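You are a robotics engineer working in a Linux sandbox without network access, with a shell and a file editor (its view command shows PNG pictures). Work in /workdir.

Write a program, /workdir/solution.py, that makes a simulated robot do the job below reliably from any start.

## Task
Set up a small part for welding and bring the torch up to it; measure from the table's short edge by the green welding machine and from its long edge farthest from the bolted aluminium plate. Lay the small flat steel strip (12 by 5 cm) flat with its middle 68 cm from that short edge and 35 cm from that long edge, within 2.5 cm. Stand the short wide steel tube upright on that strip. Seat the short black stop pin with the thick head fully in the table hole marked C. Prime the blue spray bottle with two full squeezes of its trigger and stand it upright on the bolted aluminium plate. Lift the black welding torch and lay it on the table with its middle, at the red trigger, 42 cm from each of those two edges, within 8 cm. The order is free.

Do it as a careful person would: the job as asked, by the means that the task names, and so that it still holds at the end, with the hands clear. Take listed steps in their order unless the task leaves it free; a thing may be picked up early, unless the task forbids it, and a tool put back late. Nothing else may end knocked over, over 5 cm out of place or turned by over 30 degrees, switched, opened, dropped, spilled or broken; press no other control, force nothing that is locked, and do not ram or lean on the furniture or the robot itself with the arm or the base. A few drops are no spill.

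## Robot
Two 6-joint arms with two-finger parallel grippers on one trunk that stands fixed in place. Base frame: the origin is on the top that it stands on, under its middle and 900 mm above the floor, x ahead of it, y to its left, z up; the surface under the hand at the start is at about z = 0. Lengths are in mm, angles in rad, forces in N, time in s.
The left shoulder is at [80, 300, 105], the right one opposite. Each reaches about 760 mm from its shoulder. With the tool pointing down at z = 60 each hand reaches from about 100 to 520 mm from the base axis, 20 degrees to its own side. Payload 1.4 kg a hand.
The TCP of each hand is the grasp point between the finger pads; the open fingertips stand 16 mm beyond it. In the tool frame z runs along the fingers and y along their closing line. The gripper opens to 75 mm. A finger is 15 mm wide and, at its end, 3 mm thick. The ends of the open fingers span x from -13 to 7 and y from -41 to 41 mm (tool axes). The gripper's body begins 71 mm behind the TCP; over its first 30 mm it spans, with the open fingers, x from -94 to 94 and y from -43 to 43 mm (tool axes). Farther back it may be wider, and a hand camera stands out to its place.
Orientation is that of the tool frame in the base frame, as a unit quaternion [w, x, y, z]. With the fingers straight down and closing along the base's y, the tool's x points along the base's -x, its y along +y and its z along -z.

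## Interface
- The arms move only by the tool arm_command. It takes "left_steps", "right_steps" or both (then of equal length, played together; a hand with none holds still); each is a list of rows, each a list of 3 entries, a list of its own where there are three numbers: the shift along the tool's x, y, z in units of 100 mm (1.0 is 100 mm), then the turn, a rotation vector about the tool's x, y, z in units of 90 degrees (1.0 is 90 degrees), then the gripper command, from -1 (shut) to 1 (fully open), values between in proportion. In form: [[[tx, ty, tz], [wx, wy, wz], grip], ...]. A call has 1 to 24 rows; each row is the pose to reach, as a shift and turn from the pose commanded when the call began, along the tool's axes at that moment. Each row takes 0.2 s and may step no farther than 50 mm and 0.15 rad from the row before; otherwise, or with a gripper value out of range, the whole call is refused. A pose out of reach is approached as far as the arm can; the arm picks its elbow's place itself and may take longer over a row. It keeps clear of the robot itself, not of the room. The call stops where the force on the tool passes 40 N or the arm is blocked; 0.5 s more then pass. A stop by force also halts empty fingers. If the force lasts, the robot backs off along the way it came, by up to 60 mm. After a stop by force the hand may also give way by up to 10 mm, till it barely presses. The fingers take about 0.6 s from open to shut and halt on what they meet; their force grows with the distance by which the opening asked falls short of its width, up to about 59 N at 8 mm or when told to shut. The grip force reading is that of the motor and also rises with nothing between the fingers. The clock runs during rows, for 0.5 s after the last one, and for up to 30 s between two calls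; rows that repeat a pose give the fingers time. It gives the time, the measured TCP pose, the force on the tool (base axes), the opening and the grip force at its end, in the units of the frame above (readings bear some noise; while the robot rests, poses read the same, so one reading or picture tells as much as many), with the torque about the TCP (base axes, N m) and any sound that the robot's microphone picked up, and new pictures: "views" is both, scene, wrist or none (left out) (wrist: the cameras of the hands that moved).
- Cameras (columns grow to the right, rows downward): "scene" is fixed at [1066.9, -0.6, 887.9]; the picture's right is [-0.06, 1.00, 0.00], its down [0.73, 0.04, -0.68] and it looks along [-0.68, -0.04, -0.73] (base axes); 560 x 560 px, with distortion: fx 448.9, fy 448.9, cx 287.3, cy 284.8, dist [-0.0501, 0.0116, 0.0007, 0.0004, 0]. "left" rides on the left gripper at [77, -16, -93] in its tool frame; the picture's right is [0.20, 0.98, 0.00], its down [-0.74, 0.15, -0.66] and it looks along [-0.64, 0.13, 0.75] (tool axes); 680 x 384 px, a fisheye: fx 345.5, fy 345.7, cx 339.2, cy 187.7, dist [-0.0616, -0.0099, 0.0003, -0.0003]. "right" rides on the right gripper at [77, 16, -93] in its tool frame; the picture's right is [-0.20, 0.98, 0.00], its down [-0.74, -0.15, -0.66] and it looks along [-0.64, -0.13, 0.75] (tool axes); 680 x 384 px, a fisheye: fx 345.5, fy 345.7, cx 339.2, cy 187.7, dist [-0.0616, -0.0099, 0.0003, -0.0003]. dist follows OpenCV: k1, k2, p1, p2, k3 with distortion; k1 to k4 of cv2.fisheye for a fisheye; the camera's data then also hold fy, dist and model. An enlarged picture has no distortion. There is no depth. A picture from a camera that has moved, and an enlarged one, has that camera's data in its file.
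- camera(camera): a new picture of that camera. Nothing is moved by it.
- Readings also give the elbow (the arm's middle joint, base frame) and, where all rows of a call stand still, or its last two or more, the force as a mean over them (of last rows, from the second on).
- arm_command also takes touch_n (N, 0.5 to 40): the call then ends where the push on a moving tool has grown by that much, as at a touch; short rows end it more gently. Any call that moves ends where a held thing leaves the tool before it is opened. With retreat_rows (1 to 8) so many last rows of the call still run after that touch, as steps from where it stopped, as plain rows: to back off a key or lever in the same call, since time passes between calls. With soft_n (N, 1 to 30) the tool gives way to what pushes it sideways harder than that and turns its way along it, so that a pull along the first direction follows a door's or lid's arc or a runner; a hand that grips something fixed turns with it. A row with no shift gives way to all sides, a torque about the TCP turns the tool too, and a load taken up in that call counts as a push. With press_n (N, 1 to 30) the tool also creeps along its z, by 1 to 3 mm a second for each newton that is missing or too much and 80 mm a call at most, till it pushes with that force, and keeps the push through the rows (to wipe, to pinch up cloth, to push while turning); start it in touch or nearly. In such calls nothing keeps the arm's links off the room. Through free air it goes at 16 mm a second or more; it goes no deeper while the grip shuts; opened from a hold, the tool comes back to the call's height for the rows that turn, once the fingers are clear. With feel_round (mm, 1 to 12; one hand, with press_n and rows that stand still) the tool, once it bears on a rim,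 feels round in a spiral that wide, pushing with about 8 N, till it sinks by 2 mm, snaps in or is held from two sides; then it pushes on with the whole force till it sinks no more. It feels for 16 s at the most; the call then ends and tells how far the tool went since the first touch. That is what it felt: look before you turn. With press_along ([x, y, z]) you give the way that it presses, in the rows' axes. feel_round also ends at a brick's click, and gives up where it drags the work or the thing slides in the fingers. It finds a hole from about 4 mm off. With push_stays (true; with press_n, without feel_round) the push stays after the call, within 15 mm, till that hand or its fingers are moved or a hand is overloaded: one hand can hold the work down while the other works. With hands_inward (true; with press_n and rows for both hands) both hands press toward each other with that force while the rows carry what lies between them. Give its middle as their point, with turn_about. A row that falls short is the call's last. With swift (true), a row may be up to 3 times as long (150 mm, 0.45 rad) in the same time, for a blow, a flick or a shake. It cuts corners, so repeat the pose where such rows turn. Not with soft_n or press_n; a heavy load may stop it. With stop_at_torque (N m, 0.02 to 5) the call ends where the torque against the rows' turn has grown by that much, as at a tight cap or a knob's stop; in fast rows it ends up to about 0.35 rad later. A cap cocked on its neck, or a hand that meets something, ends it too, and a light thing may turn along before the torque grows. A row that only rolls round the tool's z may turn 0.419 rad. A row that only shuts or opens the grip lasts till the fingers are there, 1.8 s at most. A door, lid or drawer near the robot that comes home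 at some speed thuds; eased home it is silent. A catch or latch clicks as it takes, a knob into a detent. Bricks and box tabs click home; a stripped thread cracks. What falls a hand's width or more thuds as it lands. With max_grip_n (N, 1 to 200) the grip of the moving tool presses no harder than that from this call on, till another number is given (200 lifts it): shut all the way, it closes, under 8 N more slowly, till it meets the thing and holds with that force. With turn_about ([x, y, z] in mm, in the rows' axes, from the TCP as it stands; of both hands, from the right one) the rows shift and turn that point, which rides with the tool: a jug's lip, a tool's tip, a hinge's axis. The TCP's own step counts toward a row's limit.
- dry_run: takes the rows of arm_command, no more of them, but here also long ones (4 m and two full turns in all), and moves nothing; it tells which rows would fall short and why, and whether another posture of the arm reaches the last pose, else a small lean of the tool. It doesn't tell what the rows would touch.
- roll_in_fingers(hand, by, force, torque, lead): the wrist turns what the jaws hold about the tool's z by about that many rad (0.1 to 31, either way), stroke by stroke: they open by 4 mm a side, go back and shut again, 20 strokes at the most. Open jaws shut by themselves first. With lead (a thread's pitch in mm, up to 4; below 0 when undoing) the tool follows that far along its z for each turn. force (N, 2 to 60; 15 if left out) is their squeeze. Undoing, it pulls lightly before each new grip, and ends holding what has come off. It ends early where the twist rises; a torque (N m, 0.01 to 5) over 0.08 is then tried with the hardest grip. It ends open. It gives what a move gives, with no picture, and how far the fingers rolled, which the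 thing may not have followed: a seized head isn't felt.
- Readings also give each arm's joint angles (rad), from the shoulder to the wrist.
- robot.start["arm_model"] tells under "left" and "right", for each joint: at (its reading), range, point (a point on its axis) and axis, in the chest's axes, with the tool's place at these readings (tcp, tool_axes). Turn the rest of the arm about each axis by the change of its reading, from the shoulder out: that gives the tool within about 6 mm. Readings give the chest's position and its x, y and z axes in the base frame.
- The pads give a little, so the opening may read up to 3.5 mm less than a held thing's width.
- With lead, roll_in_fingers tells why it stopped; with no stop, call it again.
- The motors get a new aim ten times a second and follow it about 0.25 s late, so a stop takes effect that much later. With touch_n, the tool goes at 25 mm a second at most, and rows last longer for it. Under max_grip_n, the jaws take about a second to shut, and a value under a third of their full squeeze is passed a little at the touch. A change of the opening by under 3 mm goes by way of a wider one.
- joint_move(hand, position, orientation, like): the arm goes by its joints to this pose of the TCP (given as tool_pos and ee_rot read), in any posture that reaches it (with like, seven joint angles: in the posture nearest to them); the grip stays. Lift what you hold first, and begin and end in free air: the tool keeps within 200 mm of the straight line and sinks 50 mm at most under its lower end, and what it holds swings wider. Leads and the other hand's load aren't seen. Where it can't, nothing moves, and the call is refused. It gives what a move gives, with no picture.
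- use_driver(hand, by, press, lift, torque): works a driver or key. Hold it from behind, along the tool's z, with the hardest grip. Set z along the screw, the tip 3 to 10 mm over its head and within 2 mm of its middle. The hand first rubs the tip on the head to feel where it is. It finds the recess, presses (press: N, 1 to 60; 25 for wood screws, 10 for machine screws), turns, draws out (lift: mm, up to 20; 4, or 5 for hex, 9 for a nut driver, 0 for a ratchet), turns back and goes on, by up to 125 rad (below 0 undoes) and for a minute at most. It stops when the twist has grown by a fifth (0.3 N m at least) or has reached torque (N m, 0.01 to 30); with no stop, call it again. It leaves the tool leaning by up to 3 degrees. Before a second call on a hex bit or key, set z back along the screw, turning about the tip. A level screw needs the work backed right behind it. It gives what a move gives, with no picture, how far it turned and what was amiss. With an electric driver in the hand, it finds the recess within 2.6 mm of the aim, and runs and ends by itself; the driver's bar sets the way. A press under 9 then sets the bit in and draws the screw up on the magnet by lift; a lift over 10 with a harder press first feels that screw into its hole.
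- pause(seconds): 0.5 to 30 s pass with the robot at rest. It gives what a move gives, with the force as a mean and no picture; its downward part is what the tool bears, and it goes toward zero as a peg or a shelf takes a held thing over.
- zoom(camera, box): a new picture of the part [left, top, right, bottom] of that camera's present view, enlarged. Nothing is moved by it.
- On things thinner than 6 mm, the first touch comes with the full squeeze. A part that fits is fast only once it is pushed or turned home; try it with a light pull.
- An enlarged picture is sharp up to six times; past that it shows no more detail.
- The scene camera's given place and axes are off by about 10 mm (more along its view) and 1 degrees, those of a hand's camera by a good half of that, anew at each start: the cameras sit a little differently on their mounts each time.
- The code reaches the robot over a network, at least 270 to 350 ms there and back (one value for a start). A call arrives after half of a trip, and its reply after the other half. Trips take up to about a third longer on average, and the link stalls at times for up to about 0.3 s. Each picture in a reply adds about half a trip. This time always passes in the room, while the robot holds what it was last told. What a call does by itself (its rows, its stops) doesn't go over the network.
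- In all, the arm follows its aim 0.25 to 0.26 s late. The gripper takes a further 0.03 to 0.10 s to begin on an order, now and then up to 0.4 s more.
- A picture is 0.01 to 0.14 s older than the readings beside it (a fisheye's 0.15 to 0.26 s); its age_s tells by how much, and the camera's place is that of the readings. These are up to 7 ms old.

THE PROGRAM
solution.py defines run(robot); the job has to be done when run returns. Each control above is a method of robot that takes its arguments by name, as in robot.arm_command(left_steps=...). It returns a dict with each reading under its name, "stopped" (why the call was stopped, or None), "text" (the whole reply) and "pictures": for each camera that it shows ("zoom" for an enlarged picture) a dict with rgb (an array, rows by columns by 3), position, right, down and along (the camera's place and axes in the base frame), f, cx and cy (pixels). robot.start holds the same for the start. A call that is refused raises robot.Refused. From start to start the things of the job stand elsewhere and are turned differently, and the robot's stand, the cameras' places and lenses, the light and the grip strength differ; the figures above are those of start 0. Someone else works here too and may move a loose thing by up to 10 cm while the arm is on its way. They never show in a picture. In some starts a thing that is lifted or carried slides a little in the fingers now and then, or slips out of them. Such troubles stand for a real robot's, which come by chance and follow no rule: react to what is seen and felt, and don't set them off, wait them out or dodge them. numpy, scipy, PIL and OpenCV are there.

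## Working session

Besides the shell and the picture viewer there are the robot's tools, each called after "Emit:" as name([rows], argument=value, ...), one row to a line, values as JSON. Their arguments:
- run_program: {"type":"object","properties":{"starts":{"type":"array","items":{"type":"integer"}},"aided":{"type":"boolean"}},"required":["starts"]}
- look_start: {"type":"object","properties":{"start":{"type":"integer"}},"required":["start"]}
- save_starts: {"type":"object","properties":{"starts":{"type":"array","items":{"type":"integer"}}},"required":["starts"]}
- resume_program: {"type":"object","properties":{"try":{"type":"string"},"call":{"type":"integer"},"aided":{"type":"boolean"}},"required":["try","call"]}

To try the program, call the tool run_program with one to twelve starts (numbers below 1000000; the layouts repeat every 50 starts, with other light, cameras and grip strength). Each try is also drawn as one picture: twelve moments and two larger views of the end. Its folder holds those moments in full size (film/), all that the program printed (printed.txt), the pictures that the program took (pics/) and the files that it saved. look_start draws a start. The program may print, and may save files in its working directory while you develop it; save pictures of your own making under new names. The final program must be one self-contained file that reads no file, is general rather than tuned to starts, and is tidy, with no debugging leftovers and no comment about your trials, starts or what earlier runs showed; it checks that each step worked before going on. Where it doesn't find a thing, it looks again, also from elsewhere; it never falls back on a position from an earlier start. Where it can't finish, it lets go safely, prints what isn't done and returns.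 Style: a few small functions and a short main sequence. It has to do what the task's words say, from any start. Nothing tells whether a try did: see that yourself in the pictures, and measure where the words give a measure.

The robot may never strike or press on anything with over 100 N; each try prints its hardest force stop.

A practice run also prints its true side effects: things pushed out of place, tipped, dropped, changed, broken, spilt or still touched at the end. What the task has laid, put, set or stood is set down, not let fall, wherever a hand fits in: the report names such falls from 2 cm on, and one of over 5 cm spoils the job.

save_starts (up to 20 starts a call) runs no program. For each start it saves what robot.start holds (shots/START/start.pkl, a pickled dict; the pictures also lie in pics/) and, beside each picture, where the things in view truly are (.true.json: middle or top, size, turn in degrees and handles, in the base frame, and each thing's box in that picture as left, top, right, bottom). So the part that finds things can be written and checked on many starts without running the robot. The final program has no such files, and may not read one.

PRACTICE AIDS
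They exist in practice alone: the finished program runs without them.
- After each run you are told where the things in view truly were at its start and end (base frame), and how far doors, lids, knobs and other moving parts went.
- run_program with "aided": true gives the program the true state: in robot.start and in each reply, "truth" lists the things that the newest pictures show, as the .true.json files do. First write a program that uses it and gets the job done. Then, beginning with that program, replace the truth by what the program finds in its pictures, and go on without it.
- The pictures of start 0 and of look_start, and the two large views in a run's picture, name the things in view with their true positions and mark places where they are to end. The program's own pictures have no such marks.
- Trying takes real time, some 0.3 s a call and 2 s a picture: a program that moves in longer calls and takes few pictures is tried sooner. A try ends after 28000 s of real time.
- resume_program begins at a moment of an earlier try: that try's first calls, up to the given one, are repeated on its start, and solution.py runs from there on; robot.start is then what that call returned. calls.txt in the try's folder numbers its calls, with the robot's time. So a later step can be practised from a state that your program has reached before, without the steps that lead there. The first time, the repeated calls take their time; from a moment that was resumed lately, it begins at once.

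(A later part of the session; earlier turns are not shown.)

```bash
cd /workdir && cat src/d_things.py src/e_see.py src/e_table.py
```

```text
# ---------------------------------------------------------------- the things

# Weights on log R, G, B that make a thing stand out from the table.
DARK, BLUE, STEEL, RED, ORANGE, LIME, PALE = np.float32(
    [(-0.33, -0.33, -0.33), (-1, 0.2, 0.8), (-1.6, -0.3, 1.6), (1, -1, 0), (1, 0, -1), (-0.6, 1.3, -0.7), (0, 0, 0)])


def lathe(*rings, power=2.0):
    """Points of a body of rings, each (z, radius) or (z, half length, half width)."""
    ring = circle(1, 28)
    ring = np.sign(ring) * np.abs(ring) ** (2 / power)
    return np.concatenate([at_height(ring * radii, z) for z, *radii in rings])


def slab(profile, width):
    """Points of a prism across y with this (x, z) profile."""
    return np.array([(x, y, z) for x, z in profile for y in (-width / 2, width / 2)], float)


def block(x0, x1, width, z0, z1):
    return slab(product((x0, x1), (z0, z1)), width)


def laid(points, z, x=0.0, y=0.0, yaw=0.0):
    """Points of a body along z, laid along x at this height."""
    return carry(upright(x, y, z, yaw) @ pose(axes=turn((0, np.pi / 2, 0))), points)


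# Tool poses on a thing, its width there, the opening to come with, a penalty, and a turn that shutting takes out.
Grip = namedtuple("Grip", "tools width opening cost skew", defaults=[np.eye(4)])
ALL_ROUND, ALONG, ACROSS = np.arange(24) * np.pi / 12, (0, np.pi), (np.pi / 2, -np.pi / 2)


class Thing:
    """A body of convex parts and flat marks, each with its colour cue; the ways to grip it; where it is believed to be."""

    def __init__(self, name, parts, probes=(), grips=(), period=2 * np.pi, mass=0.0, lying=(), marks=(), extras=()):
        self.name, self.parts, self.marks, self.probes, self.grips = name, parts, marks, probes, grips
        self.period, self.mass, self.rests = period, mass, [np.eye(4), *lying]
        self.solids = [points for points, _ in parts] + list(extras)
        self.points = np.concatenate(self.solids)
        self.faces = [np.unique(ConvexHull(points).equations.round(4), axis=0) for points in self.solids]
        self.middle = (self.points.min(0) + self.points.max(0)) / 2
        self.radius = length(self.points - self.middle).max()
        self.skin = skin_of(self.solids)
        self.pose = None

    def distance(self, points, frame=None):
        """Distance of points from the body; a lower bound where it is large."""
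        local = carry(inv(self.pose if frame is None else frame), points.reshape(-1, 3))
        result = length(local - np.clip(local, self.points.min(0), self.points.max(0)))
        near = result < 70
        result[near] = np.min([(local[near] @ f[:, :3].T + f[:, 3]).max(1) for f in self.faces], 0)
        return result.reshape(points.shape[:-1])

    def place(self):
        return carry(self.pose, self.middle)

    def stands(self):
        return self.pose[2, 2] > 0.9

    def bodies(self):
        return [carry(self.pose, points) for points in self.solids]


def skin_of(parts, apart=18):
    """Points spread evenly over the hulls of these sets of points."""
    shares = np.array([(a, b, 8 - a - b) for a in range(9) for b in range(9 - a)]) / 8
    points = np.concatenate([(shares @ part[ConvexHull(part).simplices]).reshape(-1, 3) for part in parts])
    points = points[np.argsort(-length(points - points.mean(0)))]
    return points[np.unique(np.floor(points / apart), axis=0, return_index=True)[1]]


def make_things():
    on_side = turn((0, np.pi / 2, 0))
    steep, slanted = (0, 0.2, -0.2), (0.5, 0.8, 1.0, -0.5, -0.8, -1.0)
    strip = Thing(
        "strip", [(block(-60, 60, 50, 0, 6), STEEL)],
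        [(STEEL, list(product((-50, -25, 0, 25, 50), (-16, 0, 16), (5,))))],
        [Grip(tools_at([(x, 0, 17)], ALONG, [0]), 50, opening, abs(x) / 4 + (70 - opening) / 2)
         for x in (0, -22, 22) for opening in (70, 61)], np.pi, 0.28)
    tube = Thing(
        "tube", [(lathe((0, 18.6), (30, 18.6)), PALE)], [(DARK, lathe((30, 12.5))[::2], lathe((30, 17.3))[::2])],
        [Grip(tools_at([(0, 0, 23)], ALL_ROUND, steep), 38, 64, 0),
         Grip(tools_at([(0, 0, 23)], ALL_ROUND, slanted), 38, 56, 8)],
        0, 0.07, [pose((-15, 0, 19), on_side)],
        [(lathe((z, radius)), cue) for z in (0, 30) for radius, cue in ((16.2, DARK), (18.8, -DARK))])
    pin = Thing(
        "pin", [(lathe((22, 11.5), (23, 12.1), (63.8, 12.1), (64.7, 11.2)), DARK), (lathe((0, 5.2), (2, 7.2), (22, 7.2)), DARK)],
        [(DARK, np.r_[lathe((30, 7), (55, 7))[::7], [(0, 0, 10), (0, 0, 20), (0, 0, 40)]])],
        [Grip(tools_at([(0, 0, 52)], ALL_ROUND, [0]), 24.6, 56, 0),
         Grip(backed(tools_at([(0, 0, 45)], ALL_ROUND, steep + slanted), 7), 24.6, 48, 8)],
        0, 0.19, [pose((-40, 0, 12.3), on_side)])
    bottle = Thing("bottle", [
        (lathe((0, 38, 23), (5, 41, 26), (72, 41, 26), (88, 38.5, 24.5), (100, 33, 21.5), power=2.3), BLUE),
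        (lathe((100, 33, 21.5), (120, 22, 16.5), (135, 15, 14), power=2.2), BLUE),
        (lathe((135, 13.7), (194, 13.3)), BLUE),
        (lathe((164, 16.3), (183, 16.3)), BLUE),
        (slab([(-32, 211), (-25, 221), (42, 224.5), (44, 205), (10, 194), (-16, 192.5)], 23), PALE),
        (slab([(-38, 185), (-32, 211), (-16, 192.5), (-32, 182)], 23), PALE),
        (block(44, 58, 16, 208, 223), BLUE),
        (slab([(31, 201), (40, 203), (47, 176), (40, 178)], 14), BLUE),
        (slab([(47, 176), (40, 178), (38, 157), (44, 157)], 14), BLUE)],
        [(BLUE, [(x, 0, 85) for x in (-32, -16, 0, 16, 32)] + [(0, 0, z) for z in (10, 110, 130, 150, 175)]
          + [(-32, 0, 10), (32, 0, 10), (51, 0, 215), (42, 0, 165), (41, 0, 185)])],
        [Grip(tools_at([(-3, 0, 208)], ALONG, (0.75, 0.9, 1.05, 1.2, 1.35)), 23, 75, 30 * skew ** 2, upright(0, 0, 0, skew))
         for skew in np.arange(-5, 6) * 0.14]
        + [Grip(backed(tools_at([(0, 0, 144)], np.add.outer(ACROSS, (-0.2, 0, 0.2)).ravel(), (1.38, 1.5)), 4), 27, 48, 2)],
        mass=0.5, lying=[pose((-70, 0, 26), on_side @ turn((0, 0, s * np.pi / 2))) for s in (-1, 1)])
    torch = Thing("torch", [
        (laid(lathe((-46, 17.8), (8, 17.8), (84, 17.2), (95, 13)), 17), DARK),
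        (laid(lathe((-111, 12), (-46, 13.3)), 17), DARK),
        (np.array([(x, y, z) for x, y in ((33, -14), (33, -26), (82, -21), (82, -14)) for z in (11, 23)], float), RED),
        (laid(lathe((-1, 11), (30, 11), (52, 8)), 17, 201, -33, -0.785), ORANGE)],
        [(DARK, [(x, 0, 20) for x in range(-90, 91, 30)]), (RED, [(45, -22, 20), (70, -19, 20)]),
         (ORANGE, [(210, -42, 20), (227, -59, 20)])],
        [Grip(tools_at([(8, 0, 20)], [np.pi], [0]), 33, 70, 0), Grip(tools_at([(-10, 0, 20)], ALONG, [0]), 33, 70, 6)],
        mass=0.6, extras=[laid(lathe((94, 8), (175, 8)), 17)])
    pendant = Thing(
        "pendant", [(block(-60, 60, 150, 0, 60), DARK)],
        [(LIME, [(10, y, 66) for y in (-24, -12, 0, 12, 24)]), (RED, [(42, -54, 80), (42, -54, 88)])],
        extras=[block(-60, 60, 150, 60, 70), lathe((60, 9), (84, 9)) + (2, 61, 0), lathe((60, 17), (92, 17)) + (42, -54, 0)])
    plate = Thing("plate", [(block(-135, 135, 260, 0, 13), PALE)], period=np.pi / 2)
    return {thing.name: thing for thing in (strip, tube, pin, bottle, torch, pendant, plate)}


# ---------------------------------------------------------------- finding things in pictures

ON_TABLE = np.diag([15, 15, 0, 0, 0, 0.15])[[0, 1, 5]]


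def seen_from(eye, points):
    """A flat projection that suits these points, and the indices of their outline in it."""
    ahead = unit(points.mean(0) - eye)
    across = unit(np.cross(ahead, (0.31, 0.57, 0.76)))
    basis = np.c_[across, np.cross(ahead, across)]

    def flatten(others):
        return 100 * (others - eye) @ basis / np.maximum((others - eye) @ ahead, 1)[:, None]

    return flatten, ConvexHull(flatten(points)).vertices


def outline(view, thing, frame):
    """Points on the thing's outline and marks (its own axes), the way the line runs there, and their colour cues."""
    eye = carry(inv(frame), view.pose[:3, 3])
    marks = [(points, cue) for points, cue in thing.marks
             if unit(eye - points.mean(0)) @ unit(points.mean(0) - thing.middle) > 0.2]
    shapes = [(points, cue, *seen_from(eye, points)) for points, cue in thing.parts + marks]
    found, solid = [], len(thing.parts)
    for k, (points, cue, _, order) in enumerate(shapes):
        sides = np.roll(points[order], -1, 0) - points[order]
        ends = np.cumsum(length(sides))
        steps = np.arange(1.0, ends[-1], np.clip(ends[-1] / 70, 2, 5))
        side = np.searchsorted(ends, steps)
        spots = points[order][side] + sides[side] - unit(sides[side]) * (ends[side] - steps)[:, None]
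        shown = carry(frame, spots)[:, 2] > -3
        for others, _, flatten, corners in shapes[:k] + shapes[k + 1:solid] if k < solid else ():
            polygon = flatten(others[corners]).astype(np.float32)
            shown &= np.array([cv2.pointPolygonTest(polygon, spot, True) < -0.3 for spot in flatten(spots).tolist()])
        found.append(np.c_[spots, unit(sides[side]), np.tile(cue, (len(spots), 1))][shown])
    return np.split(np.concatenate(found), 3, axis=1)


def edge_normals(view, points, ways):
    """Pixels of outline points and the outward normals there."""
    pixels = view.project(points)
    along = unit(view.project(points + 0.1 * ways) - pixels)
    return pixels, np.c_[along[:, 1], -along[:, 0]]


def nearest_edges(image, pixels, normals, cues, reach):
    """For each outline pixel: how far out the best edge lies, and its strength (NaN where it is hidden)."""
    steps = np.linspace(-reach, reach, 2 * int(2 * reach) + 1)
    spots = pixels[:, None] + normals[:, None] * steps[:, None]
    slopes = sample(image, spots - normals[:, None]) - sample(image, spots + normals[:, None])
    strength = np.where(cues.any(1)[:, None], (slopes * cues[:, None]).sum(2), length(slopes) * 0.58)
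    weighted = np.nan_to_num(strength) * np.exp(-0.5 * (steps / reach) ** 2)
    best = np.clip(weighted.argmax(1), 1, len(steps) - 2)
    rows = np.arange(len(best))
    before, peak, after = (np.nan_to_num(strength[rows, best + k]) for k in (-1, 0, 1))
    fraction = np.clip(0.5 * (before - after) / np.minimum(before + after - 2 * peak, -1e-6), -1, 1)
    return steps[best] + fraction * (steps[1] - steps[0]), np.where(np.isnan(strength).any(1), np.nan, peak)


def trace(view, thing, frame, reach):
    """The outline's points with the edges found within reach (mm) of them: pixels, normals, weights, and how they fit."""
    points, ways, cues = outline(view, thing, frame)
    placed = carry(frame, points)
    pixels, normals = edge_normals(view, placed, ways @ frame[:3, :3].T)
    scale = view.focus[0] / length(view.local(carry(frame, thing.middle)))
    span = max(reach * scale, 2)
    offsets, strengths = nearest_edges(view.log, pixels, normals, cues, span)
    shown = np.isfinite(strengths) & view.shows(pixels + span * normals, placed) & view.shows(pixels - span * normals, placed)
    weights = np.clip((strengths - 0.03) / 0.12, 0, 1)
    fits = weights * np.exp(-0.5 * offsets ** 2 / (0.5 + (1.15 * scale) ** 2))
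    return [column[shown] for column in (points, pixels + normals * offsets[:, None], normals, weights, fits)]


def fit_outline(thing, frame, views, free=None, pivot=None, reaches=(8, 5, 3, 2)):
    """Move the frame until the thing's outline lies on edges in the views.

    It moves on the table, or by the free nudges (each as large as is likely) of a pivot that it hangs on.
    """
    if free is None:
        free = ON_TABLE if thing.period or frame[2, 2] < 0.9 else ON_TABLE[:2]
    pivot = frame if pivot is None else pivot
    hold, amounts = inv(pivot) @ frame, np.zeros(len(free))
    for reach in reaches:
        traces = [trace(view, thing, frame, reach) for view in views]

        def misses(trial):
            moved = nudged(pivot, trial @ free) @ hold
            return np.concatenate([np.nan_to_num(((view.project(carry(moved, points)) - edges) * normals).sum(1)) * weights
                                   for view, (points, edges, normals, weights, _) in zip(views, traces)] + [trial])

        amounts = least_squares(misses, amounts, loss="cauchy", f_scale=reach / 2, max_nfev=12).x
        frame = nudged(pivot, amounts @ free) @ hold
    return frame


def support(thing, frame, views):
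    """The share of the thing's visible outline that lies on an edge of its colour."""
    fits = np.concatenate([trace(view, thing, frame, 3)[-1] for view in views])
    return fits.sum() / (len(fits) + 8)


def likely_places(thing, views, low, high, rests, count):
    """Poses within a rectangle of the table at which the thing's colours show in the views."""
    step = 4.0 if thing.radius > 30 else 2.0
    border = int((thing.radius + 70) / step)
    layers = {}

    def shifted(view, cue, point):
        key = id(view), tuple(cue), round(point[2] / 5)
        if key not in layers:
            image = np.clip(view.log @ cue - view.table_colour @ cue, -0.4, 1.5)
            layers[key] = view.top_view(image, low - border * step, high + border * step, step, 5 * key[2])
        i, j = np.clip(np.round(point[:2] / step).astype(int), 1 - border, border - 1)
        return layers[key][border + i:i - border, border + j:j - border]

    found = []
    for rest in rests:
        period = thing.period if rest[2, 2] > 0.9 else 2 * np.pi
        for yaw in np.arange(0, max(period, 0.1), np.pi / 18 if thing.radius > 50 else np.pi / 9):
            frame = upright(0, 0, 0, yaw) @ rest
            score = np.mean([probe_score(shifted, views, frame, *probe) for probe in thing.probes], 0)
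            for cell in peaks_of(score, 0.05, 7):
                found.append((score[tuple(cell.round().astype(int))], upright(*(low + cell * step)) @ frame))
    chosen = []
    for _, frame in sorted(found, key=lambda entry: -entry[0]):
        if len(chosen) < count and all(differs(thing, frame, other) > 14 for other in chosen):
            chosen.append(frame)
    return chosen


def probe_score(shifted, views, frame, cue, points, around=None):
    """Map of how much more the colour cue shows at these points than at others; if none are named, round about them."""
    points = carry(frame, points)
    if around is None:
        around = at_height(points[(points[:, :2] @ circle(1, 12).T).argmax(0), :2] + circle(20, 12), 0)
    else:
        around = carry(frame, around)
    inside, outside = (np.array([[shifted(view, cue, point) for point in group] for view in views]) for group in (points, around))
    level = np.sort(np.nan_to_num(outside, nan=0.1), 1)[:, [int(0.6 * len(around))]]
    return np.nansum(inside - level, (0, 1)) / np.maximum(np.isfinite(inside).sum((0, 1)), 0.7 * len(points) * np.sqrt(len(views)))


def differs(thing, one, other):
    """How far (mm) the thing's surface lies apart in two poses."""
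    return thing.distance(carry(one, thing.points), other).max()


def search(thing, views, low, high, rests, count=5):
    """The best-supported pose of the thing within a rectangle, and its support."""
    best = None, 0.0
    for guess in likely_places(thing, views, np.asarray(low, float), np.asarray(high, float), rests, count):
        frame = fit_outline(thing, guess, views)
        best = max(best, (frame, support(thing, frame, views)), key=lambda entry: entry[1])
    return best


def finger_outline(opening):
    """Points along the outlines of both fingers, and the way that the outline runs there."""
    sides = np.diff(FINGER_OUTLINE, axis=0)
    points = (FINGER_OUTLINE[:-1, None] + sides[:, None] * np.linspace(0.1, 0.9, 4)[:, None]).reshape(-1, 3)
    points, ways = points + (0, opening / 2, 0), unit(np.repeat(sides, 4, 0))
    return np.r_[points, points * (1, -1, 1)], np.r_[-ways, ways * (1, -1, 1)]


def fit_mount(views, told):
    """The camera's true pose on the hand, from the outlines of the open fingers in its pictures."""
    lens = copy(views[0])
    image = np.mean([view.log for view in views], 0)
    points, ways = finger_outline(WIDE_OPEN - 0.9)
    lens.pose = told
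    _, normals = edge_normals(lens, points, ways)
    shifts = np.array(list(product(np.arange(-24, 24.1, 1.5), repeat=3)))
    pixels = lens.project(points[::3] - shifts[:, None])
    grey = image.mean(2)
    contrast = sample(grey, pixels + 3 * normals[::3]) - sample(grey, pixels - 3 * normals[::3])
    change = np.r_[shifts[np.clip(np.nan_to_num(contrast), -0.3, 0.4).sum(1).argmax()], 0, 0, 0]
    spread = np.array([7, 7, 7, 0.006, 0.006, 0.006])
    for reach in (5, 3, 2, 2):
        lens.pose = nudged(told, change)
        pixels, normals = edge_normals(lens, points, ways)
        offsets, strengths = nearest_edges(image, pixels, normals, np.tile(DARK, (len(points), 1)), reach)

        def misses(trial):
            lens.pose = nudged(told, trial)
            return np.r_[(((lens.project(points) - pixels) * normals).sum(1) - offsets) * (strengths > 0.06), trial / spread]

        change = least_squares(misses, change, loss="soft_l1", x_scale=spread).x
    return nudged(told, change)


# ---------------------------------------------------------------- the table, its plate and its marked hole

TABLE_HOLES = (18, 24)


def grid_points(low, counts):
    return at_height(np.moveaxis(np.indices(counts), 0, -1) * PITCH + low[:2], 0)


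def find_table(view, nodes):
    """The places of all the table's holes, and which of them were seen."""
    grid = grid_points(np.full(2, -40 * PITCH), (81, 81))
    seen = length(grid[..., None, :] - nodes).min(-1) < 1
    score = np.where(seen, 1, -0.1 * view.shows(view.project(grid), grid))
    sums = sliding_window_view(score, TABLE_HOLES).sum((2, 3))
    i, j = np.unravel_index(sums.argmax(), sums.shape)
    window = np.s_[i:i + TABLE_HOLES[0], j:j + TABLE_HOLES[1]]
    return grid[window], seen[window]


def find_plate(plate, views, holes, seen):
    """The plate is bolted square over a patch of holes; gives the pose at which its outline shows best."""
    hidden = sliding_window_view(seen, (5, 5)).sum((2, 3)) <= 2
    frames = [pose(middle) for middle in holes[2:-2, 2:-2][hidden]]
    return max(frames, key=lambda frame: support(plate, frame, views), default=None)


def likeness(patch, pattern, where):
    """Correlation of a patch with a pattern, after any even change of light across it is taken out."""
    where = where & np.isfinite(patch)
    if where.sum() < 150:
        return 0.0
    light = np.c_[np.argwhere(where), np.ones(where.sum())]
    both = np.c_[patch[where], pattern[where]]
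    one, other = unit((both - light @ np.linalg.lstsq(light, both, rcond=None)[0]).T)
    return one @ other


def marked_c(view, hole):
    """How well the view shows a painted ring round this hole with a letter C beside it."""
    x, y = np.mgrid[-36:37, -36:37]
    patch = view.top_view(view.log.mean(2), hole[:2] - 36, hole[:2] + 36.5)
    radius, letter_radius = np.hypot(x, y), np.hypot((x + 23.5) / 1.1, y)
    ring = likeness(patch, np.exp(-0.5 * (radius - 12.4) ** 2), abs(radius - 13) < 3)
    if abs(ring) < 0.45:
        return 0.0
    closed = np.clip(2.4 - abs(letter_radius - 6.3), 0, 1)
    letter, field = closed * np.clip(abs(x + 23.5) + np.where(y < 0, -2, 1), 0, 1), (abs(x + 24) < 10) & (abs(y) < 11)
    scores = [[likeness(np.sign(ring) * np.rot90(patch, k), shape, field) for shape in (letter, closed)] for k in range(4)]
    return max(as_c * (as_c > as_o) for as_c, as_o in scores)
```

```bash
cd /workdir && cat src/f_hand.py src/g_cell.py src/h_plan.py src/i_find.py src/j_handle.py src/k_steps.py
```

```text
# ---------------------------------------------------------------- one arm

class Failed(Exception):
    """A step did not work out."""


# How far an arm may differ from its readings: its foot, its joints' zeros, their sag, its camera's seat.
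ARM_SPREADS = np.r_[[18] * 3, [0.05] * 6, [0.008] * 6, [0.5] * 3, [0.006] * 3]
# Where a hand goes to look: its place from the arm's foot (y outward), heading and lean. It rests at the last.
LOOKOUTS = [(135, -50, 145, -1.0, 0.15), (205, -120, 180, -0.5, 0.6), (165, 20, 145, 0.0, 0.1)]
DOWN = np.array([0, 0, -1.0])


class Hand:
    """An arm with its gripper and camera. It learns its own errors from each picture that it registers."""

    def __init__(self, robot, name, origin):
        self.robot, self.name, self.side = robot, name, 1 if name == "left" else -1
        self.foot = origin + FOOT * (1, self.side, 1)
        self.lookouts = [tools_at([self.foot + (x, y * self.side, z)], [heading * self.side], [lean])[0]
                         for x, y, z, heading, lean in LOOKOUTS]
        self.errors, self.sightings, self.open_views = np.zeros(len(ARM_SPREADS)), [], []
        self.asked, self.load, self.hold = WIDE_OPEN, None, None
        self.note(robot.start)
        first = View(robot.start["pictures"][name])
        self.told_mount = self.mount = inv(self.read) @ first.told
        self.learn(first)

    def note(self, reply):
        self.read = pose(reply[self.name + "_tool_pos"],
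                         Rotation.from_quat(np.roll(reply[self.name + "_ee_rot"], -1)).as_matrix())
        self.joints = joints_for(pose(-FOOT * (1, self.side, 1)) @ self.read)
        self.opening = reply[self.name + "_opening"]

    def mass(self):
        return self.load.mass if self.load else 0.0

    def true_links(self, joints, errors, mass):
        bent = joints + errors[3:9] + errors[9:15] * gravity_torques(links(joints), mass)
        return pose(self.foot + errors[:3]) @ links(bent)

    def tool(self):
        """The true pose of the tool."""
        return self.true_links(self.joints, self.errors, self.mass())[5]

    def joints_at(self, tools):
        """What the joints read when the tool truly is at these poses."""
        bent = joints_for(pose(-self.foot - self.errors[:3]) @ tools)
        return bent - self.errors[3:9] - self.errors[9:15] * gravity_torques(links(bent), self.mass())

    def learn(self, view):
        """Give the view its true pose, from the holes where they show, and improve the arm's model by it."""
        if self.opening > WIDE_OPEN - 1 and len(self.open_views) < 8:
            self.open_views.append(view)
            self.mount = fit_mount(self.open_views, self.told_mount)
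        view.pose = self.tool() @ nudged(self.mount, self.errors[15:])
        if len(register(view, *((3, 20) if len(self.sightings) > 3 else (7.5, 55)))):
            self.sightings.append((self.joints, self.mass(), view.pose, 6 * view.doubt))
            self.calibrate()
            view.pose = self.tool() @ nudged(self.mount, self.errors[15:])
        return view

    def calibrate(self):
        joints, masses, cameras, doubts = (np.array(column) for column in zip(*self.sightings))
        noise = (1 + 2 * length(joints - self.joints))[:, None] * np.repeat([0.25, 0.001], 3)
        weights = inv(np.linalg.cholesky(doubts + np.eye(6) * noise[:, None] ** 2))

        def misses(amounts):
            errors = amounts * ARM_SPREADS
            expected = self.true_links(joints, errors, masses[:, None])[:, 5] @ nudged(self.mount, errors[15:])
            return np.r_[(weights @ gap(expected, cameras)[..., None]).ravel(), amounts]

        self.errors = least_squares(misses, self.errors / ARM_SPREADS, loss="soft_l1", f_scale=2).x * ARM_SPREADS

    def look(self):
        return self.learn(View(self.robot.camera(camera=self.name)["pictures"][self.name]))

    def play(self, tools, **options):
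        """Send one call through these true poses, and tell why it stopped early, if it did."""
        steps = inv(links(self.joints)[5]) @ links(self.joints_at(tools))[:, 5]
        rows = [[(step[:3, 3] / 100).tolist(), (turn_of(step[:3, :3]) * 2 / np.pi).tolist(), 2 * self.asked / WIDE_OPEN - 1]
                for step in steps]
        reply = self.robot.arm_command(**{self.name + "_steps": rows}, **options)
        self.note(reply)
        return reply["stopped"] or any("out of reach" in key for key in reply)

    def move(self, goal, pace=30.0, **options):
        """Go straight to a pose, by up to pace (mm) a row, easing in and out."""
        while True:
            change = gap(self.tool(), goal)
            rows = int(1.6 * max(length(change[:3]), 300 * length(change[3:])) / pace) + 1
            shares = (1 - np.cos(np.linspace(0, np.pi, rows + 1)[1:25])) / 2
            stopped = self.play(between(self.tool(), goal, shares), **options)
            if stopped or rows <= 24:
                return stopped

    def settle(self, goal, within=1.0):
        """Correct for the joints' give until the tool stands at the pose."""
        for _ in range(4):
            change = gap(self.tool(), goal)
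            if max(length(change[:3]), 100 * length(change[3:])) < within:
                return
            if self.move(goal):
                raise Failed(f"the {self.name} hand can't get to where it should")

    def set_grip(self, opening, **options):
        self.asked = float(np.clip(opening, 0, WIDE_OPEN))
        self.play(self.tool()[None], **options)

    def press(self, force, way=DOWN, rows=5, **options):
        """Creep along a direction until the tool pushes with this force."""
        tool = self.tool()
        return self.play(np.array([tool] * rows), press_n=force, press_along=(way @ tool[:3, :3]).tolist(), **options)

    def balls(self):
        """Balls that fill the whole arm as it stands."""
        frames = self.true_links(self.joints, self.errors, self.mass())
        hand, (arm, radii) = hand_balls(self.side, self.opening), arm_balls(frames)
        upper = np.linspace(frames[0, :3, 3], frames[1, :3, 3], 5)
        centres = np.r_[carry(frames[5], hand[:, :3]), arm, upper, at_height(upper[:1], 40)]
        return centres, np.r_[hand[:, 3], radii, [52] * 6]

    def bodies(self):
        """Convex sets of points that cover the arm, for leaving it out of pictures."""
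        centres, radii = self.balls()
        ball = unit(np.array([way for way in product((-1, 0, 1), repeat=3) if any(way)], float))
        arm = [centre + 1.25 * radius * ball for centre, radius in zip(centres, radii) if radius > 12]
        return arm + self.fingers() + [self.foot + np.array(list(product((-45, 45), (-110, 110), (0, 10))))]

    def fingers(self):
        return [carry(self.tool(), finger) for finger in fingers(self.opening, 1.5)]


# ---------------------------------------------------------------- the cell and its cameras

class Cell:
    """The robot's hands, the scene camera and what is known of the table."""

    def __init__(self, robot):
        self.robot, self.things = robot, make_things()
        self.scene = View(robot.start["pictures"]["scene"])
        self.nodes = register(self.scene, most_shift=60)
        shift, ahead = gap(self.scene.told, self.scene.pose)[:3], self.scene.pose[:3, 2]
        self.origin = shift - ahead * shift[2] / ahead[2]
        self.hands = [Hand(robot, name, self.origin) for name in ("right", "left")]

    def other(self, hand):
        return self.hands[hand is self.hands[0]]

    def placed(self, *spared):
        """The things whose places are known and that no hand holds."""
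        spared += tuple(hand.load for hand in self.hands)
        return [thing for thing in self.things.values() if thing.pose is not None and thing not in spared]

    def scene_view(self, centre, half):
        """An enlarged picture from the scene camera of what lies within half (mm) of a point."""
        size = half * self.scene.focus[0] / self.scene.local(centre)[2]
        box = np.r_[self.scene.project(centre) - size, self.scene.project(centre) + size]
        box = np.clip(box, 0, np.tile(self.scene.log.shape[1::-1], 2)).round().astype(int)
        view = View(self.robot.zoom(camera="scene", box=box.tolist())["pictures"]["zoom"])
        view.pose = self.scene.pose
        return view.without(self.hands[0].bodies() + self.hands[1].bodies())

    def hand_view(self, hand):
        view = hand.look()
        return view.without(hand.fingers() + self.other(hand).bodies())


# ---------------------------------------------------------------- planning

BACK, NEAR, LIFT, ROOM = 66.0, 38.0, 45.0, 20.0


def margins(cell, hand, tools, opening, spared=(), floor=0.0):
    """How far (mm) the arm and its load keep from things, from the robot and from the joints' ends at each pose."""
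    joints = hand.joints_at(tools)
    frames = hand.true_links(joints, hand.errors, 0)
    balls = hand_balls(hand.side, opening)
    if hand.load:
        balls = np.r_[balls, np.pad(carry(hand.hold, hand.load.skin), ((0, 0), (0, 1)))]
    own, (arm, arm_radii) = carry(tools, balls[:, :3]), arm_balls(frames)
    centres, radii = np.concatenate([own, arm], -2), np.r_[balls[:, 3], arm_radii]
    gaps = [thing.distance(centres) for thing in cell.placed(*spared)]
    gaps.append(to_segment(centres, cell.origin, cell.origin + (0, 0, 900)) - 45)
    heights = (centres[..., 2] - radii).min(-1)
    limits = [(np.min(gaps, 0) - radii).min(-1), 140 * joint_room(joints),
              heights - floor if floor else np.where(heights > -0.5, ROOM, heights)]
    shoulder, elbow = frames[..., 0, :3, 3], frames[..., 1, :3, 3]
    for start, end in ((shoulder, elbow), (shoulder, at_height(shoulder, 0))):
        limits.append((to_segment(own, start, end) - balls[:, 3]).min(-1) - 50)
    limits.append((np.maximum(length(own[..., :2] - hand.foot[:2]) - 100, own[..., 2] - 40) - balls[:, 3]).min(-1))
    others, other_radii = cell.other(hand).balls()
    big, others, other_radii = radii > 14, others[other_radii > 14], other_radii[other_radii > 14]
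    apart = length(centres[..., big, None, :] - others) - radii[big, None] - other_radii
    return np.min(limits + [apart.min((-1, -2)) - 30], 0)


def work_margins(cell, hand, tools, opening, spared=()):
    """The margins for coming up to these poses along the fingers and for rising from them."""
    near = [margins(cell, hand, backed(tools, back), opening, spared) for back in (0, BACK / 3, BACK * 2 / 3, BACK)]
    return np.min(near + [140 * joint_room(hand.joints_at(raised(tools, LIFT)))], 0)


def way_through(start, stops):
    """Poses close together along straight legs."""
    legs = zip([start, *stops], stops)
    return np.concatenate([between(a, b, np.linspace(0, 1, 2 + int(extent(a, b) / 18))) for a, b in legs])


def extent(start, end):
    """How far the parts of a hand move between two poses."""
    change = gap(start, end)
    return length(change[..., :3]) + 120 * length(change[..., 3:])


def route(cell, hand, goal):
    """Stops on a short way to the goal that keeps clear of everything."""
    start, random = hand.tool(), np.random.default_rng(0)
    tilt = 0 if hand.load else 0.35

    def clear(tools):
        return margins(cell, hand, tools, hand.opening, floor=15)

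    def stops_near(share):
        changes = random.normal(size=(250, 6)) * (60, 60, 45, tilt, tilt, 0.5) * random.uniform(0.2, 2, (250, 1))
        stops = nudged(between(start, goal, [share]), changes + (0, 0, 25, 0, 0, 0))
        return stops[clear(stops) > ROOM]

    def ways():
        yield [goal]
        detours = [[stop, goal] for stop in stops_near(0.5)]
        detours += [[one, two, goal] for one, two in zip(stops_near(0.1), stops_near(0.9))]
        yield from sorted(detours, key=lambda way: extent(np.array([start, *way[:-1]]), np.array(way)).sum())

    best, ends = (-np.inf, None), clear(np.array([start, goal]))
    for way in ways():
        tools = way_through(start, way)
        needed = np.minimum(ends[0] + extent(start, tools) / 6, ends[1] + extent(tools, goal) / 6).clip(None, ROOM + 1) - 1
        margin = clear(tools)
        if (margin >= needed).all():
            return way
        best = max(best, ((margin - np.minimum(needed, 6)).min(), way), key=lambda entry: entry[0])
    if best[0] < 0:
        raise Failed(f"no free way for the {hand.name} hand")
    return best[1]


def travel(cell, hand, goal):
    for stop in route(cell, hand, goal):
        if hand.move(stop, 25 if hand.load else 40):
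            raise Failed(f"the {hand.name} hand was stopped on its way")


def choose_grip(cell, thing, ends):
    """The hand, grip, tool pose on the thing and end pose with the most room for moving the thing to one of the ends."""
    options = []
    for hand, grip in product(cell.hands, thing.grips):
        tools = grip.tools[joint_room(hand.joints_at(thing.pose @ grip.skew @ grip.tools)) > 0.05]
        if len(tools):
            picks = thing.pose @ grip.skew @ tools
            merit = worth(hand, picks, work_margins(cell, hand, picks, grip.opening)) - grip.cost
            merit -= extent(hand.tool(), picks) / 100
            options += [(merit[k], hand, grip, tools[k]) for k in np.nonzero(np.isfinite(merit))[0]]
    best = -np.inf, None
    for merit, hand, grip, tool in sorted(options, key=lambda option: -option[0]):
        if merit + ROOM > best[0]:
            puts = ends @ tool
            total = merit + worth(hand, puts, work_margins(cell, hand, puts, grip.opening, (thing,)))
            total -= extent(thing.pose @ tool, puts) / 100
            best = max(best, (total.max(), (hand, grip, tool, ends[total.argmax()])), key=lambda entry: entry[0])
    if best[1] is None:
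        raise Failed(f"no hand can move the {thing.name} from where it is")
    return best[1]


def worth(hand, tools, margin):
    """How good these poses are to work in: roomy, with the joints far from their ends."""
    ease = np.minimum(joint_room(hand.joints_at(tools)), 0.5) - 0.5
    return np.where(margin > 2, np.minimum(margin, ROOM) + 12 * ease, -np.inf)


def locate(cell, thing, hand):
    view = cell.hand_view(hand).without([body for other in cell.placed(thing, cell.things["plate"]) for body in other.bodies()])
    thing.pose = fit_outline(thing, thing.pose, [view])
    return support(thing, thing.pose, [view])


# ---------------------------------------------------------------- handling

def reach_for(cell, thing, hand, tool, opening):
    """Bring the open fingers round the thing, looking at it on the way; backs out and gives False if it has moved."""
    travel(cell, hand, backed(thing.pose @ tool, BACK))
    for back in (NEAR, 0, 0):
        expected = thing.pose
        locate(cell, thing, hand)
        if differs(thing, expected, thing.pose) > (10 if back else 5):
            break
        if hand.asked != opening:
            hand.set_grip(opening)
        goal = backed(thing.pose @ tool, back)
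        if extent(hand.tool(), goal) > 10 and hand.move(backed(goal, 1), touch_n=12):
            break
        hand.settle(goal, 1.3)
    else:
        return True
    withdraw(hand, backed(expected @ tool, BACK))
    return False


def withdraw(hand, goal):
    hand.move(goal, 20)
    hand.set_grip(WIDE_OPEN)


def pick_up(cell, thing, ends):
    """Grip the thing and lift it; gives the hand, its grip and the end pose that it can reach."""
    for _ in range(4):
        hand, grip, tool, end = choose_grip(cell, thing, ends)
        if reach_for(cell, thing, hand, grip.skew @ tool, grip.opening):
            break
    else:
        raise Failed(f"the {thing.name} is not where it seems to be")
    hand.set_grip(0)
    if not -4.5 < hand.opening - grip.width < 2:
        raise Failed(f"the fingers missed the {thing.name}")
    offset = carry(inv(hand.tool()), (thing.pose @ grip.skew @ tool)[:3, 3])
    hand.load, hand.hold = thing, pose(offset * (1, 0, 1)) @ inv(tool)
    hand.move(raised(hand.tool(), LIFT), 15)
    return hand, grip, end


def let_go(hand, opening):
    thing, hand.load = hand.load, None
    thing.pose = hand.tool() @ hand.hold
    hand.set_grip(opening)
    withdraw(hand, backed(hand.tool(), BACK))


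def set_down(hand, end):
    goal = end @ inv(hand.hold)
    hand.settle(raised(goal, 8))
    hand.move(raised(goal, -4), touch_n=6)


def seat(hand, end):
    goal = end @ inv(hand.hold)
    hand.settle(raised(goal, 25), 0.7)
    hand.move(raised(goal, -3), touch_n=8)
    if hand.tool()[2, 3] - goal[2, 3] > 3:
        hand.press(14, feel_round=5)
    hand.press(15)


def move_thing(cell, thing, ends, lower=set_down):
    hand, grip, end = pick_up(cell, thing, ends)
    locate_held(cell, hand)
    travel(cell, hand, raised(end, LIFT + max(0, -end[2, 3])) @ inv(hand.hold))
    locate_held(cell, hand)
    lower(hand, end)
    let_go(hand, grip.opening)
    locate(cell, thing, hand)
    return hand


def locate_held(cell, hand):
    cell.hand_view(hand)
    cell.scene_view(hand.load.place() * 0 + carry(hand.tool() @ hand.hold, hand.load.middle), hand.load.radius + 40)


# ---------------------------------------------------------------- the steps of the job

SQUEEZES = backed(tools_at([(15.5, 0, 150)], ACROSS, (1.45, 1.55)), 5)
TRIGGER_OUT, TRIGGER_IN = 63.0, 51.0


def spun(place):
    return np.array([upright(*place, yaw) for yaw in ALL_ROUND])


def best_squeeze(cell, frame):
    """The worth, the hand and the tool pose of the best way to squeeze the trigger of the bottle in this pose."""
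    tools, bottle = frame @ SQUEEZES, cell.things["bottle"]
    merits = np.array([worth(hand, tools, work_margins(cell, hand, tools, WIDE_OPEN, (bottle,))) for hand in cell.hands])
    h, k = np.unravel_index(merits.argmax(), merits.shape)
    return merits.max(), cell.hands[h], SQUEEZES[k]


def squeeze(hand, frame, tool):
    """Work the trigger once, with the hand following so that the bottle stays; tells whether it went all the way."""
    spans = []
    for opening in (TRIGGER_OUT + 2, 0, TRIGGER_OUT + 2, WIDE_OPEN):
        hand.asked = opening
        shift = (np.clip(opening, TRIGGER_IN, TRIGGER_OUT) - TRIGGER_OUT) / 2
        hand.play(np.array([frame @ pose((shift, 0, 0)) @ tool] * 4))
        spans.append(hand.opening)
    return abs(spans[1] - TRIGGER_IN) < 5
```

```bash
cd /workdir && cat src/x_debug.py src/y_exp.py off.py ed.py t_search.py t_log.py t_dry.py src/z_dry.py mont.py; ls runs; ls runs/014_start1
```

```text
# ================= development only
import pickle, time, traceback, functools
np.set_printoptions(precision=1, suppress=True, linewidth=200)
NAMES = dict(strip='steel coupon', tube='tube offcut', pin='short stop pin', bottle='anti-spatter spray', torch='welding torch', pendant='control pendant', plate='aluminium adapter plate')
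class D: truth = {}; fresh = {}; n = 0; log = []; last = None; cell = None; G = np.eye(4); t = 0; where = []
def gd(a, b):
    g = gap(a, b); return np.r_[g[:3], np.degrees(g[3:])]
def watch(robot):
    def take(r):
        D.fresh = {t['name']: t for t in r.get('truth') or []}; D.truth.update(D.fresh); D.last = r; D.t = r.get('t', D.t)
    take(robot.start)
    for name in ('arm_command', 'camera', 'zoom', 'pause'):
        def call(_f=getattr(robot, name), _name=name, **kw):
            r = _f(**kw); D.n += 1; take(r)
            for c, p in (r.get('pictures') or {}).items(): p['call'] = D.n
            if _name == 'arm_command':
                if r['stopped'] or any('out of reach' in k for k in r): print('   #%d stop:' % D.n, str(r['stopped'])[:70], [(k, r[k]) for k in r if 'reach' in k])
                for k in r:
                    if 'sound' in k or 'heard' in k or 'feel' in k or 'felt' in k: print('   #%d' % D.n, k, r[k])
            return r
        setattr(robot, name, call)
def true_pose(name):
    t = D.truth.get(NAMES[name])
    if not t: return None
    c = np.array(t.get('centre', t.get('top'))); yaw = np.radians(t['yaw'])
    if name == 'strip': F = upright(c[0], c[1], c[2] - 3, yaw + np.pi / 2)
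    if name == 'tube': F = upright(c[0], c[1], c[2] - 15)
    if name == 'pin': F = upright(c[0], c[1], c[2] - 32)
    if name == 'bottle': F = upright(c[0], c[1], c[2] - 112.5, yaw + np.pi) @ pose((-8.5, 0, 0))
    if name == 'torch': F = upright(c[0], c[1], c[2] - 17, yaw + np.radians(135)) @ upright(-64.4, 31.6, 0, -0.014)
    if name == 'pendant': F = upright(c[0] - 11, c[1], 0, yaw + np.pi / 2)
    if name == 'plate': F = upright(c[0] - 10, c[1] - 9, 0)
    return D.G @ F
def off(thing, frame=None):
    T = true_pose(thing.name); frame = thing.pose if frame is None else frame
    if T is None or frame is None: return 'no truth'
    y = (yaw_of(frame) - yaw_of(T) + thing.period / 2) % thing.period - thing.period / 2 if thing.period else 0
    return '%s yaw %.1f tilt %s%s' % (carry(frame, thing.middle) - carry(T, thing.middle), np.degrees(y), D.truth[NAMES[thing.name]].get('tilt'), '' if NAMES[thing.name] in D.fresh else ' (old)')
def anchor(cell):
    D.cell = cell
    if 'welding table' in D.truth:
        C = np.array([331.8, -187.4 + D.truth['welding table']['top'][1] + 10, 0])
        nodes = [PITCH * np.array([i, j, 0]) for i in range(-20, 20) for j in range(-20, 20) if (i + j) % 2 == 0]
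        D.G = pose(min(nodes, key=lambda n: length(n - C - cell.origin)) - C); D.dy = C[1] + 187.4
        print('origin error', cell.origin - D.G[:3, 3])
def after(owner, name, say):
    f = getattr(owner, name) if isinstance(owner, type) else owner[name]
    @functools.wraps(f)
    def g(*a, **k):
        D.where.append(name)
        try: r = f(*a, **k)
        finally: D.where.pop()
        say(r, *a, **k); return r
    setattr(owner, name, g) if isinstance(owner, type) else owner.__setitem__(name, g)
def keep(view, cell, *a):
    D.log.append(dict(call=D.n, where=list(D.where), pose=view.pose, cover=cv2.imencode('.png', view.cover.astype(np.uint16))[1], reg=view.doubt is not None, G=D.G, truth=dict(D.truth), fresh=list(D.fresh),
                      hand=getattr(a[0], 'name', None), things={n: t.pose for n, t in cell.things.items()},
                      hands={h.name: dict(tool=h.tool(), opening=h.opening, load=h.load and h.load.name, hold=h.hold, n=len(h.sightings)) for h in cell.hands}))
    pickle.dump(D.log, open('log.pkl', 'wb'))
after(Cell, 'hand_view', keep); after(Cell, 'scene_view', keep)
def P(*a): print('#%d %.0fs' % (D.n, D.t), *a, flush=True)
def say_grip(r, cell, thing, ends):
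    hand, grip, tool, end = r; T = thing.pose @ tool; z = T[:3, 2]
    P('grip', thing.name, hand.name, 'w', grip.width, 'o', grip.opening, 'heading %.0f lean %.2f' % (np.degrees(yaw_of(T[:, [1, 0]]) - np.pi / 2), np.arccos(-z[2])), 'end', carry(inv(D.G), end[:3, 3]), '%.0f' % np.degrees(yaw_of(end)))
G_ = globals()
after(G_, 'choose_grip', say_grip)
after(G_, 'route', lambda r, *a: len(r) > 1 and P('route via', len(r) - 1))
after(G_, 'locate', lambda r, cell, thing, *a: P('locate', thing.name, r, off(thing)))
after(G_, 'locate_held', lambda r, cell, hand: P('held', hand.opening, r, off(hand.load, hand.tool() @ hand.hold)))
for n_ in ('set_down', 'seat'): after(G_, n_, lambda r, hand, end: P('lowered', gd(end, hand.tool() @ hand.hold), D.last[hand.name + '_contact_force']))
after(Hand, 'play', lambda r, h, *a, **k: h.asked == 0 and not h.load and P('shut', h.opening))


def run(robot):
    watch(robot); cell = Cell(robot); anchor(cell); T = cell.things; R, L = cell.hands
    W = lambda x, y, z=0: carry(D.G, (x, y + D.dy, z))
    O = cell.origin
    cell.scene_view(O + (400, -230, 80), 250)
    D.truth.setdefault('control pendant', dict(centre=[231, -375 + D.dy, 33], yaw=-88))
    for n in ('bottle', 'pendant'): T[n].pose = true_pose(n)
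    try:
        for h in cell.hands:
            for tool in h.lookouts:
                m = margins(cell, h, tool[None], 75)[0]; P(h.name, 'margin', m)
                if m > 10: travel(cell, h, tool); cell.hand_view(h)
        cell.scene_view(O + (310, -210, 20), 210); cell.scene_view(O + (340, 130, 20), 210); cell.scene_view(O + (590, -30, 0), 240)
    except Exception: traceback.print_exc()
    print((' ' * 150 + '\n') * 40)
"""offline harness: a Cell without a robot"""
import glob,pickle,json,sys,time,io,contextlib
exec(''.join(open(f).read() for f in sorted(glob.glob('/workdir/src/[a-w]_*.py'))+['/workdir/src/x_debug.py']))
class Fake:
    def __init__(s,k):
        s.start=pickle.load(open(f'/workdir/shots/{k}/start.pkl','rb'))
        s.start['truth']=[t for c in ('left','right','scene') for t in json.load(open(f'/workdir/shots/{k}/pics/000_{c}.true.json'))['things']]
def quick_cell(k):
    """no vision: ideal arms, world = base frame shifted"""
    r=Fake(k); D.truth={t['name']:t for t in r.start['truth']}; D.dy=D.truth['welding table']['top'][1]+10; D.G=np.eye(4)
    D.truth.setdefault('control pendant', dict(centre=[231, -375 + D.dy, 33], yaw=-88))
    D.truth.setdefault('welding torch', dict(centre=[404, 88 + D.dy, 17], yaw=118))
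    learn=Hand.learn; Hand.learn=lambda s,v:v
    c=Cell.__new__(Cell); c.robot=r; c.things=make_things(); c.origin=np.zeros(3); c.hands=[Hand(r,n,c.origin) for n in ('right','left')]; Hand.learn=learn
    for n,t in c.things.items(): t.pose=true_pose(n)
    return c
def put(h,T): h.joints=h.joints_at(T)
def quiet(f,*a):
    with contextlib.redirect_stdout(io.StringIO()): return f(*a)
from dv import load
from mont import mont
def load_log(run):
    log=pickle.load(open(f'/workdir/runs/{run}/log.pkl','rb'))
    pics=sorted([p for p in glob.glob(f'/workdir/runs/{run}/pics/*.png') if '/000_' not in p],key=lambda p:int(p.split('/')[-1].split('_')[0]))
    if len(pics)!=len(log): print('pics',len(pics),'log',len(log))
    for e,p in zip(log,pics): e['file']=p
    return log
def view_of(e,masked=True):
    p=load(e['file']); v=View(p); v.rgb=p['rgb']; v.pose=e['pose']
    if 'hidden' in e: v.centre=v.centre+.5
    if masked and 'hidden' in e: v.cover[np.unpackbits(e['hidden'])[:v.cover.size].reshape(v.cover.shape)>0]=0
    elif masked: v.cover=cv2.imdecode(e['cover'],-1).astype(np.float32)
    D.truth=e['truth']; D.G=e['G']; D.fresh=e['fresh']; return v
def canvas(v,k=1):
    im=np.uint8(255*(v.rgb/255)**.7)[:,:,::-1].copy(); m=v.cover<9000; im[m]=im[m]*.6+(60,0,60)
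    return cv2.resize(im,None,fx=k,fy=k,interpolation=cv2.INTER_CUBIC)
def draw(im,v,th,F,k=1,col=(0,255,0)):
    p,w,c=outline(v,th,F)[:3]; px,nr=edge_normals(v,carry(F,p),w@F[:3,:3].T)
    for a,n in zip(px,nr):
        if np.isfinite(a+n).all(): a=(a+.5)*k-.5; cv2.line(im,tuple((a*16).astype(int).tolist()),tuple(((a+n*2)*16).astype(int).tolist()),col,1,cv2.LINE_AA,4)
    return im
def label(im,t): cv2.putText(im,str(t),(5,22),0,.7,(0,255,255),2); return im
def sub(p,*pairs):
    p='/workdir/src/'+p; s=open(p).read()
    for a,b in zip(pairs[::2],pairs[1::2]):
        assert a in s,(p,a); s=s.replace(a,b)
    open(p,'w').write(s)
def cut(p,start,end,new):
    p='/workdir/src/'+p; s=open(p).read(); a=s.index(start); b=s.index(end,a+1) if end else len(s)
    open(p,'w').write(s[:a]+new+s[b:])
from off import *
runs=sorted(glob.glob('runs/016_*'))
name=sys.argv[1]; mode=sys.argv[2]
for r in runs:
    log=load_log(r[5:]); V=[view_of(e) for e in log]; T=make_things(); O=D.G[:3,3]
    first=log[0]['truth']; D.truth.setdefault('control pendant', dict(centre=[231, -375 + D.truth['welding table']['top'][1]+10, 33], yaw=-88))
    for n in T: T[n].pose=true_pose(n)
    order=['bottle','pendant','torch','pin','strip','tube']; th=T[name]
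    views={'first':V[:1],'scene':V[-3:-1],'all':V[1:-1],'wrist':V[1:-3]}[mode]
    views=[v.without([b for n in order[:order.index(name)] if n!='strip' for b in T[n].bodies()]) for v in views]
    t0=time.time(); out=[]
    G=likely_places(th,views,O[:2]+(110,-480),O[:2]+(540,330),th.rests[:1],int(sys.argv[3])); t1=time.time()
    for g in G:
        f=fit_outline(th,g,views); out.append('%s%.2f(%.0f)'%('*' if differs(th,f,th.pose)<12 else '',support(th,f,views),differs(th,f,th.pose)))
    f=fit_outline(th,th.pose,views)
    print(r[-2:],'%.1f %.1fs'%(t1-t0,time.time()-t1),' '.join(out),'| %.2f'%support(th,f,views),off(th,f)[:34])
from off import *
log=load_log(sys.argv[1]); T=make_things(); ims=[]
want=[int(a) for a in sys.argv[4:]]
for e in log:
    if e['call'] in want or not want:
        v=view_of(e); im=canvas(v)
        for n in sys.argv[2].split(','):
            if n in T and true_pose(n) is not None: draw(im,v,T[n],true_pose(n))
        ims.append(label(im,'%d %s n%s'%(e['call'],e['hand'],e['hand'] and e['hands'][e['hand']]['n'])))
mont(ims,3 if len(ims)>4 else 2,'viz/a.png',float(sys.argv[3]))
from off import *
import re
c=quick_cell(0); h=c.hands[0]
for t in c.things.values(): t.pose=None
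for sw,z,hd,ln,T,text in pickle.load(open('runs/013_start0/dry.pkl','rb')):
    m=re.search(r'row (\d+): ([^;]*); short by ([\d.]+) mm and ([\d.]+)',text); k=int(m.group(1))-1 if m else 23
    r=length(T[:,:2,3]-h.foot[:2]); q=h.joints_at(T); mg=margins(c,h,T,75); fr=h.true_links(q,h.errors,0)
    B=hand_balls(-1,75); own=carry(T,B[:,:3]); sh,el=fr[:,0,:3,3],fr[:,1,:3,3]
    base=(to_segment(own,at_height(fr[:,0,:3,3]*0+h.foot,0),at_height(fr[:,0,:3,3]*0+h.foot,105))-B[:,3]); up=(to_segment(own,sh,el)-B[:,3])
    if joint_room(q)[0]>0 and (not m or 'body' in m.group(2)):
        print('sw%.1f z%3d h%4.0f l%4.1f  r%4.0f %s room %.2f  mg %4.0f base %3.0f(%d) up %3.0f(%d) q'%(sw,z,np.degrees(hd),ln,r[k],m and m.group(3),joint_room(q)[k],mg[k],base[k].min(),base[k].argmin(),up[k].min(),up[k].argmin()),q[k])

import pickle
def run(robot):
    Hand.learn=lambda s,v:v
    h=Hand(robot,'right',np.zeros(3)); out=[]
    cases=[(sw,z,hd,ln) for sw in (0.75,) for z in (22,90,150) for hd in np.radians([-110,-90,-60,-30,0,30,60,90,110]) for ln in (0,0.3,-0.3)]
    cases+=[(sw,22,hd,0) for sw in (0.2,1.2) for hd in np.radians([-90,-45,0,45,90])]
    cases+=[(0.,z,hd,ln) for z,ln in ((144,1.4),(208,.9),(208,1.2),(60,.8)) for hd in np.radians([0,25,-25])]
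    for sw,z,hd,ln in cases:
        rs=np.linspace(260,76,24) if ln<.5 else np.linspace(420,144,24)
        T=tools_at([h.foot+(r*np.cos(sw),r*np.sin(sw),z) for r in rs],[sw+hd],[ln])
        steps=inv(h.read)@T
        rows=[[(s[:3,3]/100).tolist(),(turn_of(s[:3,:3])*2/np.pi).tolist(),1] for s in steps]
        try: r=robot.dry_run(right_steps=rows); out.append((sw,z,hd,ln,T,r['text']))
        except robot.Refused as e: out.append((sw,z,hd,ln,T,'refused '+str(e)))
    pickle.dump(out,open('dry.pkl','wb')); print(out[4*3][-1])
import sys, cv2, numpy as np
def mont(ims, cols, out, scale=1.0):
    ims=[cv2.resize(i,None,fx=scale,fy=scale,interpolation=cv2.INTER_CUBIC if scale>1 else cv2.INTER_AREA) if scale!=1 else i for i in ims]
    h=max(i.shape[0] for i in ims); w=max(i.shape[1] for i in ims)
    rows=(len(ims)+cols-1)//cols
    M=np.zeros((rows*h,cols*w,3),np.uint8)
    for k,i in enumerate(ims):
        M[k//cols*h:k//cols*h+i.shape[0],k%cols*w:k%cols*w+i.shape[1]]=i
    cv2.imwrite(out,M)
if __name__=='__main__':
    out=sys.argv[1]; cols=int(sys.argv[2]); scale=float(sys.argv[3])
    ims=[]
    for f in sys.argv[4:]:
        i=cv2.imread(f); cv2.putText(i,f[-34:],(3,14),0,0.45,(0,255,255),1); ims.append(i)
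    mont(ims,cols,out,scale)
002_start1
004_start0
005_start20
005_start25
005_start4
006_start1
007_start1
008_start0
009_start1
010_start0
011_start0
011_start1
011_start5
012_start0
013_start0
014_start1
014_start13
014_start17
014_start5
015_start13
016_start52
016_start53
016_start54
016_start58
016_start60
016_start64
016_start66
016_start68
016_start71
016_start73
016_start75
016_start79
calls.txt
film
film.png
log.pkl
pics
printed.txt
solution.py
```

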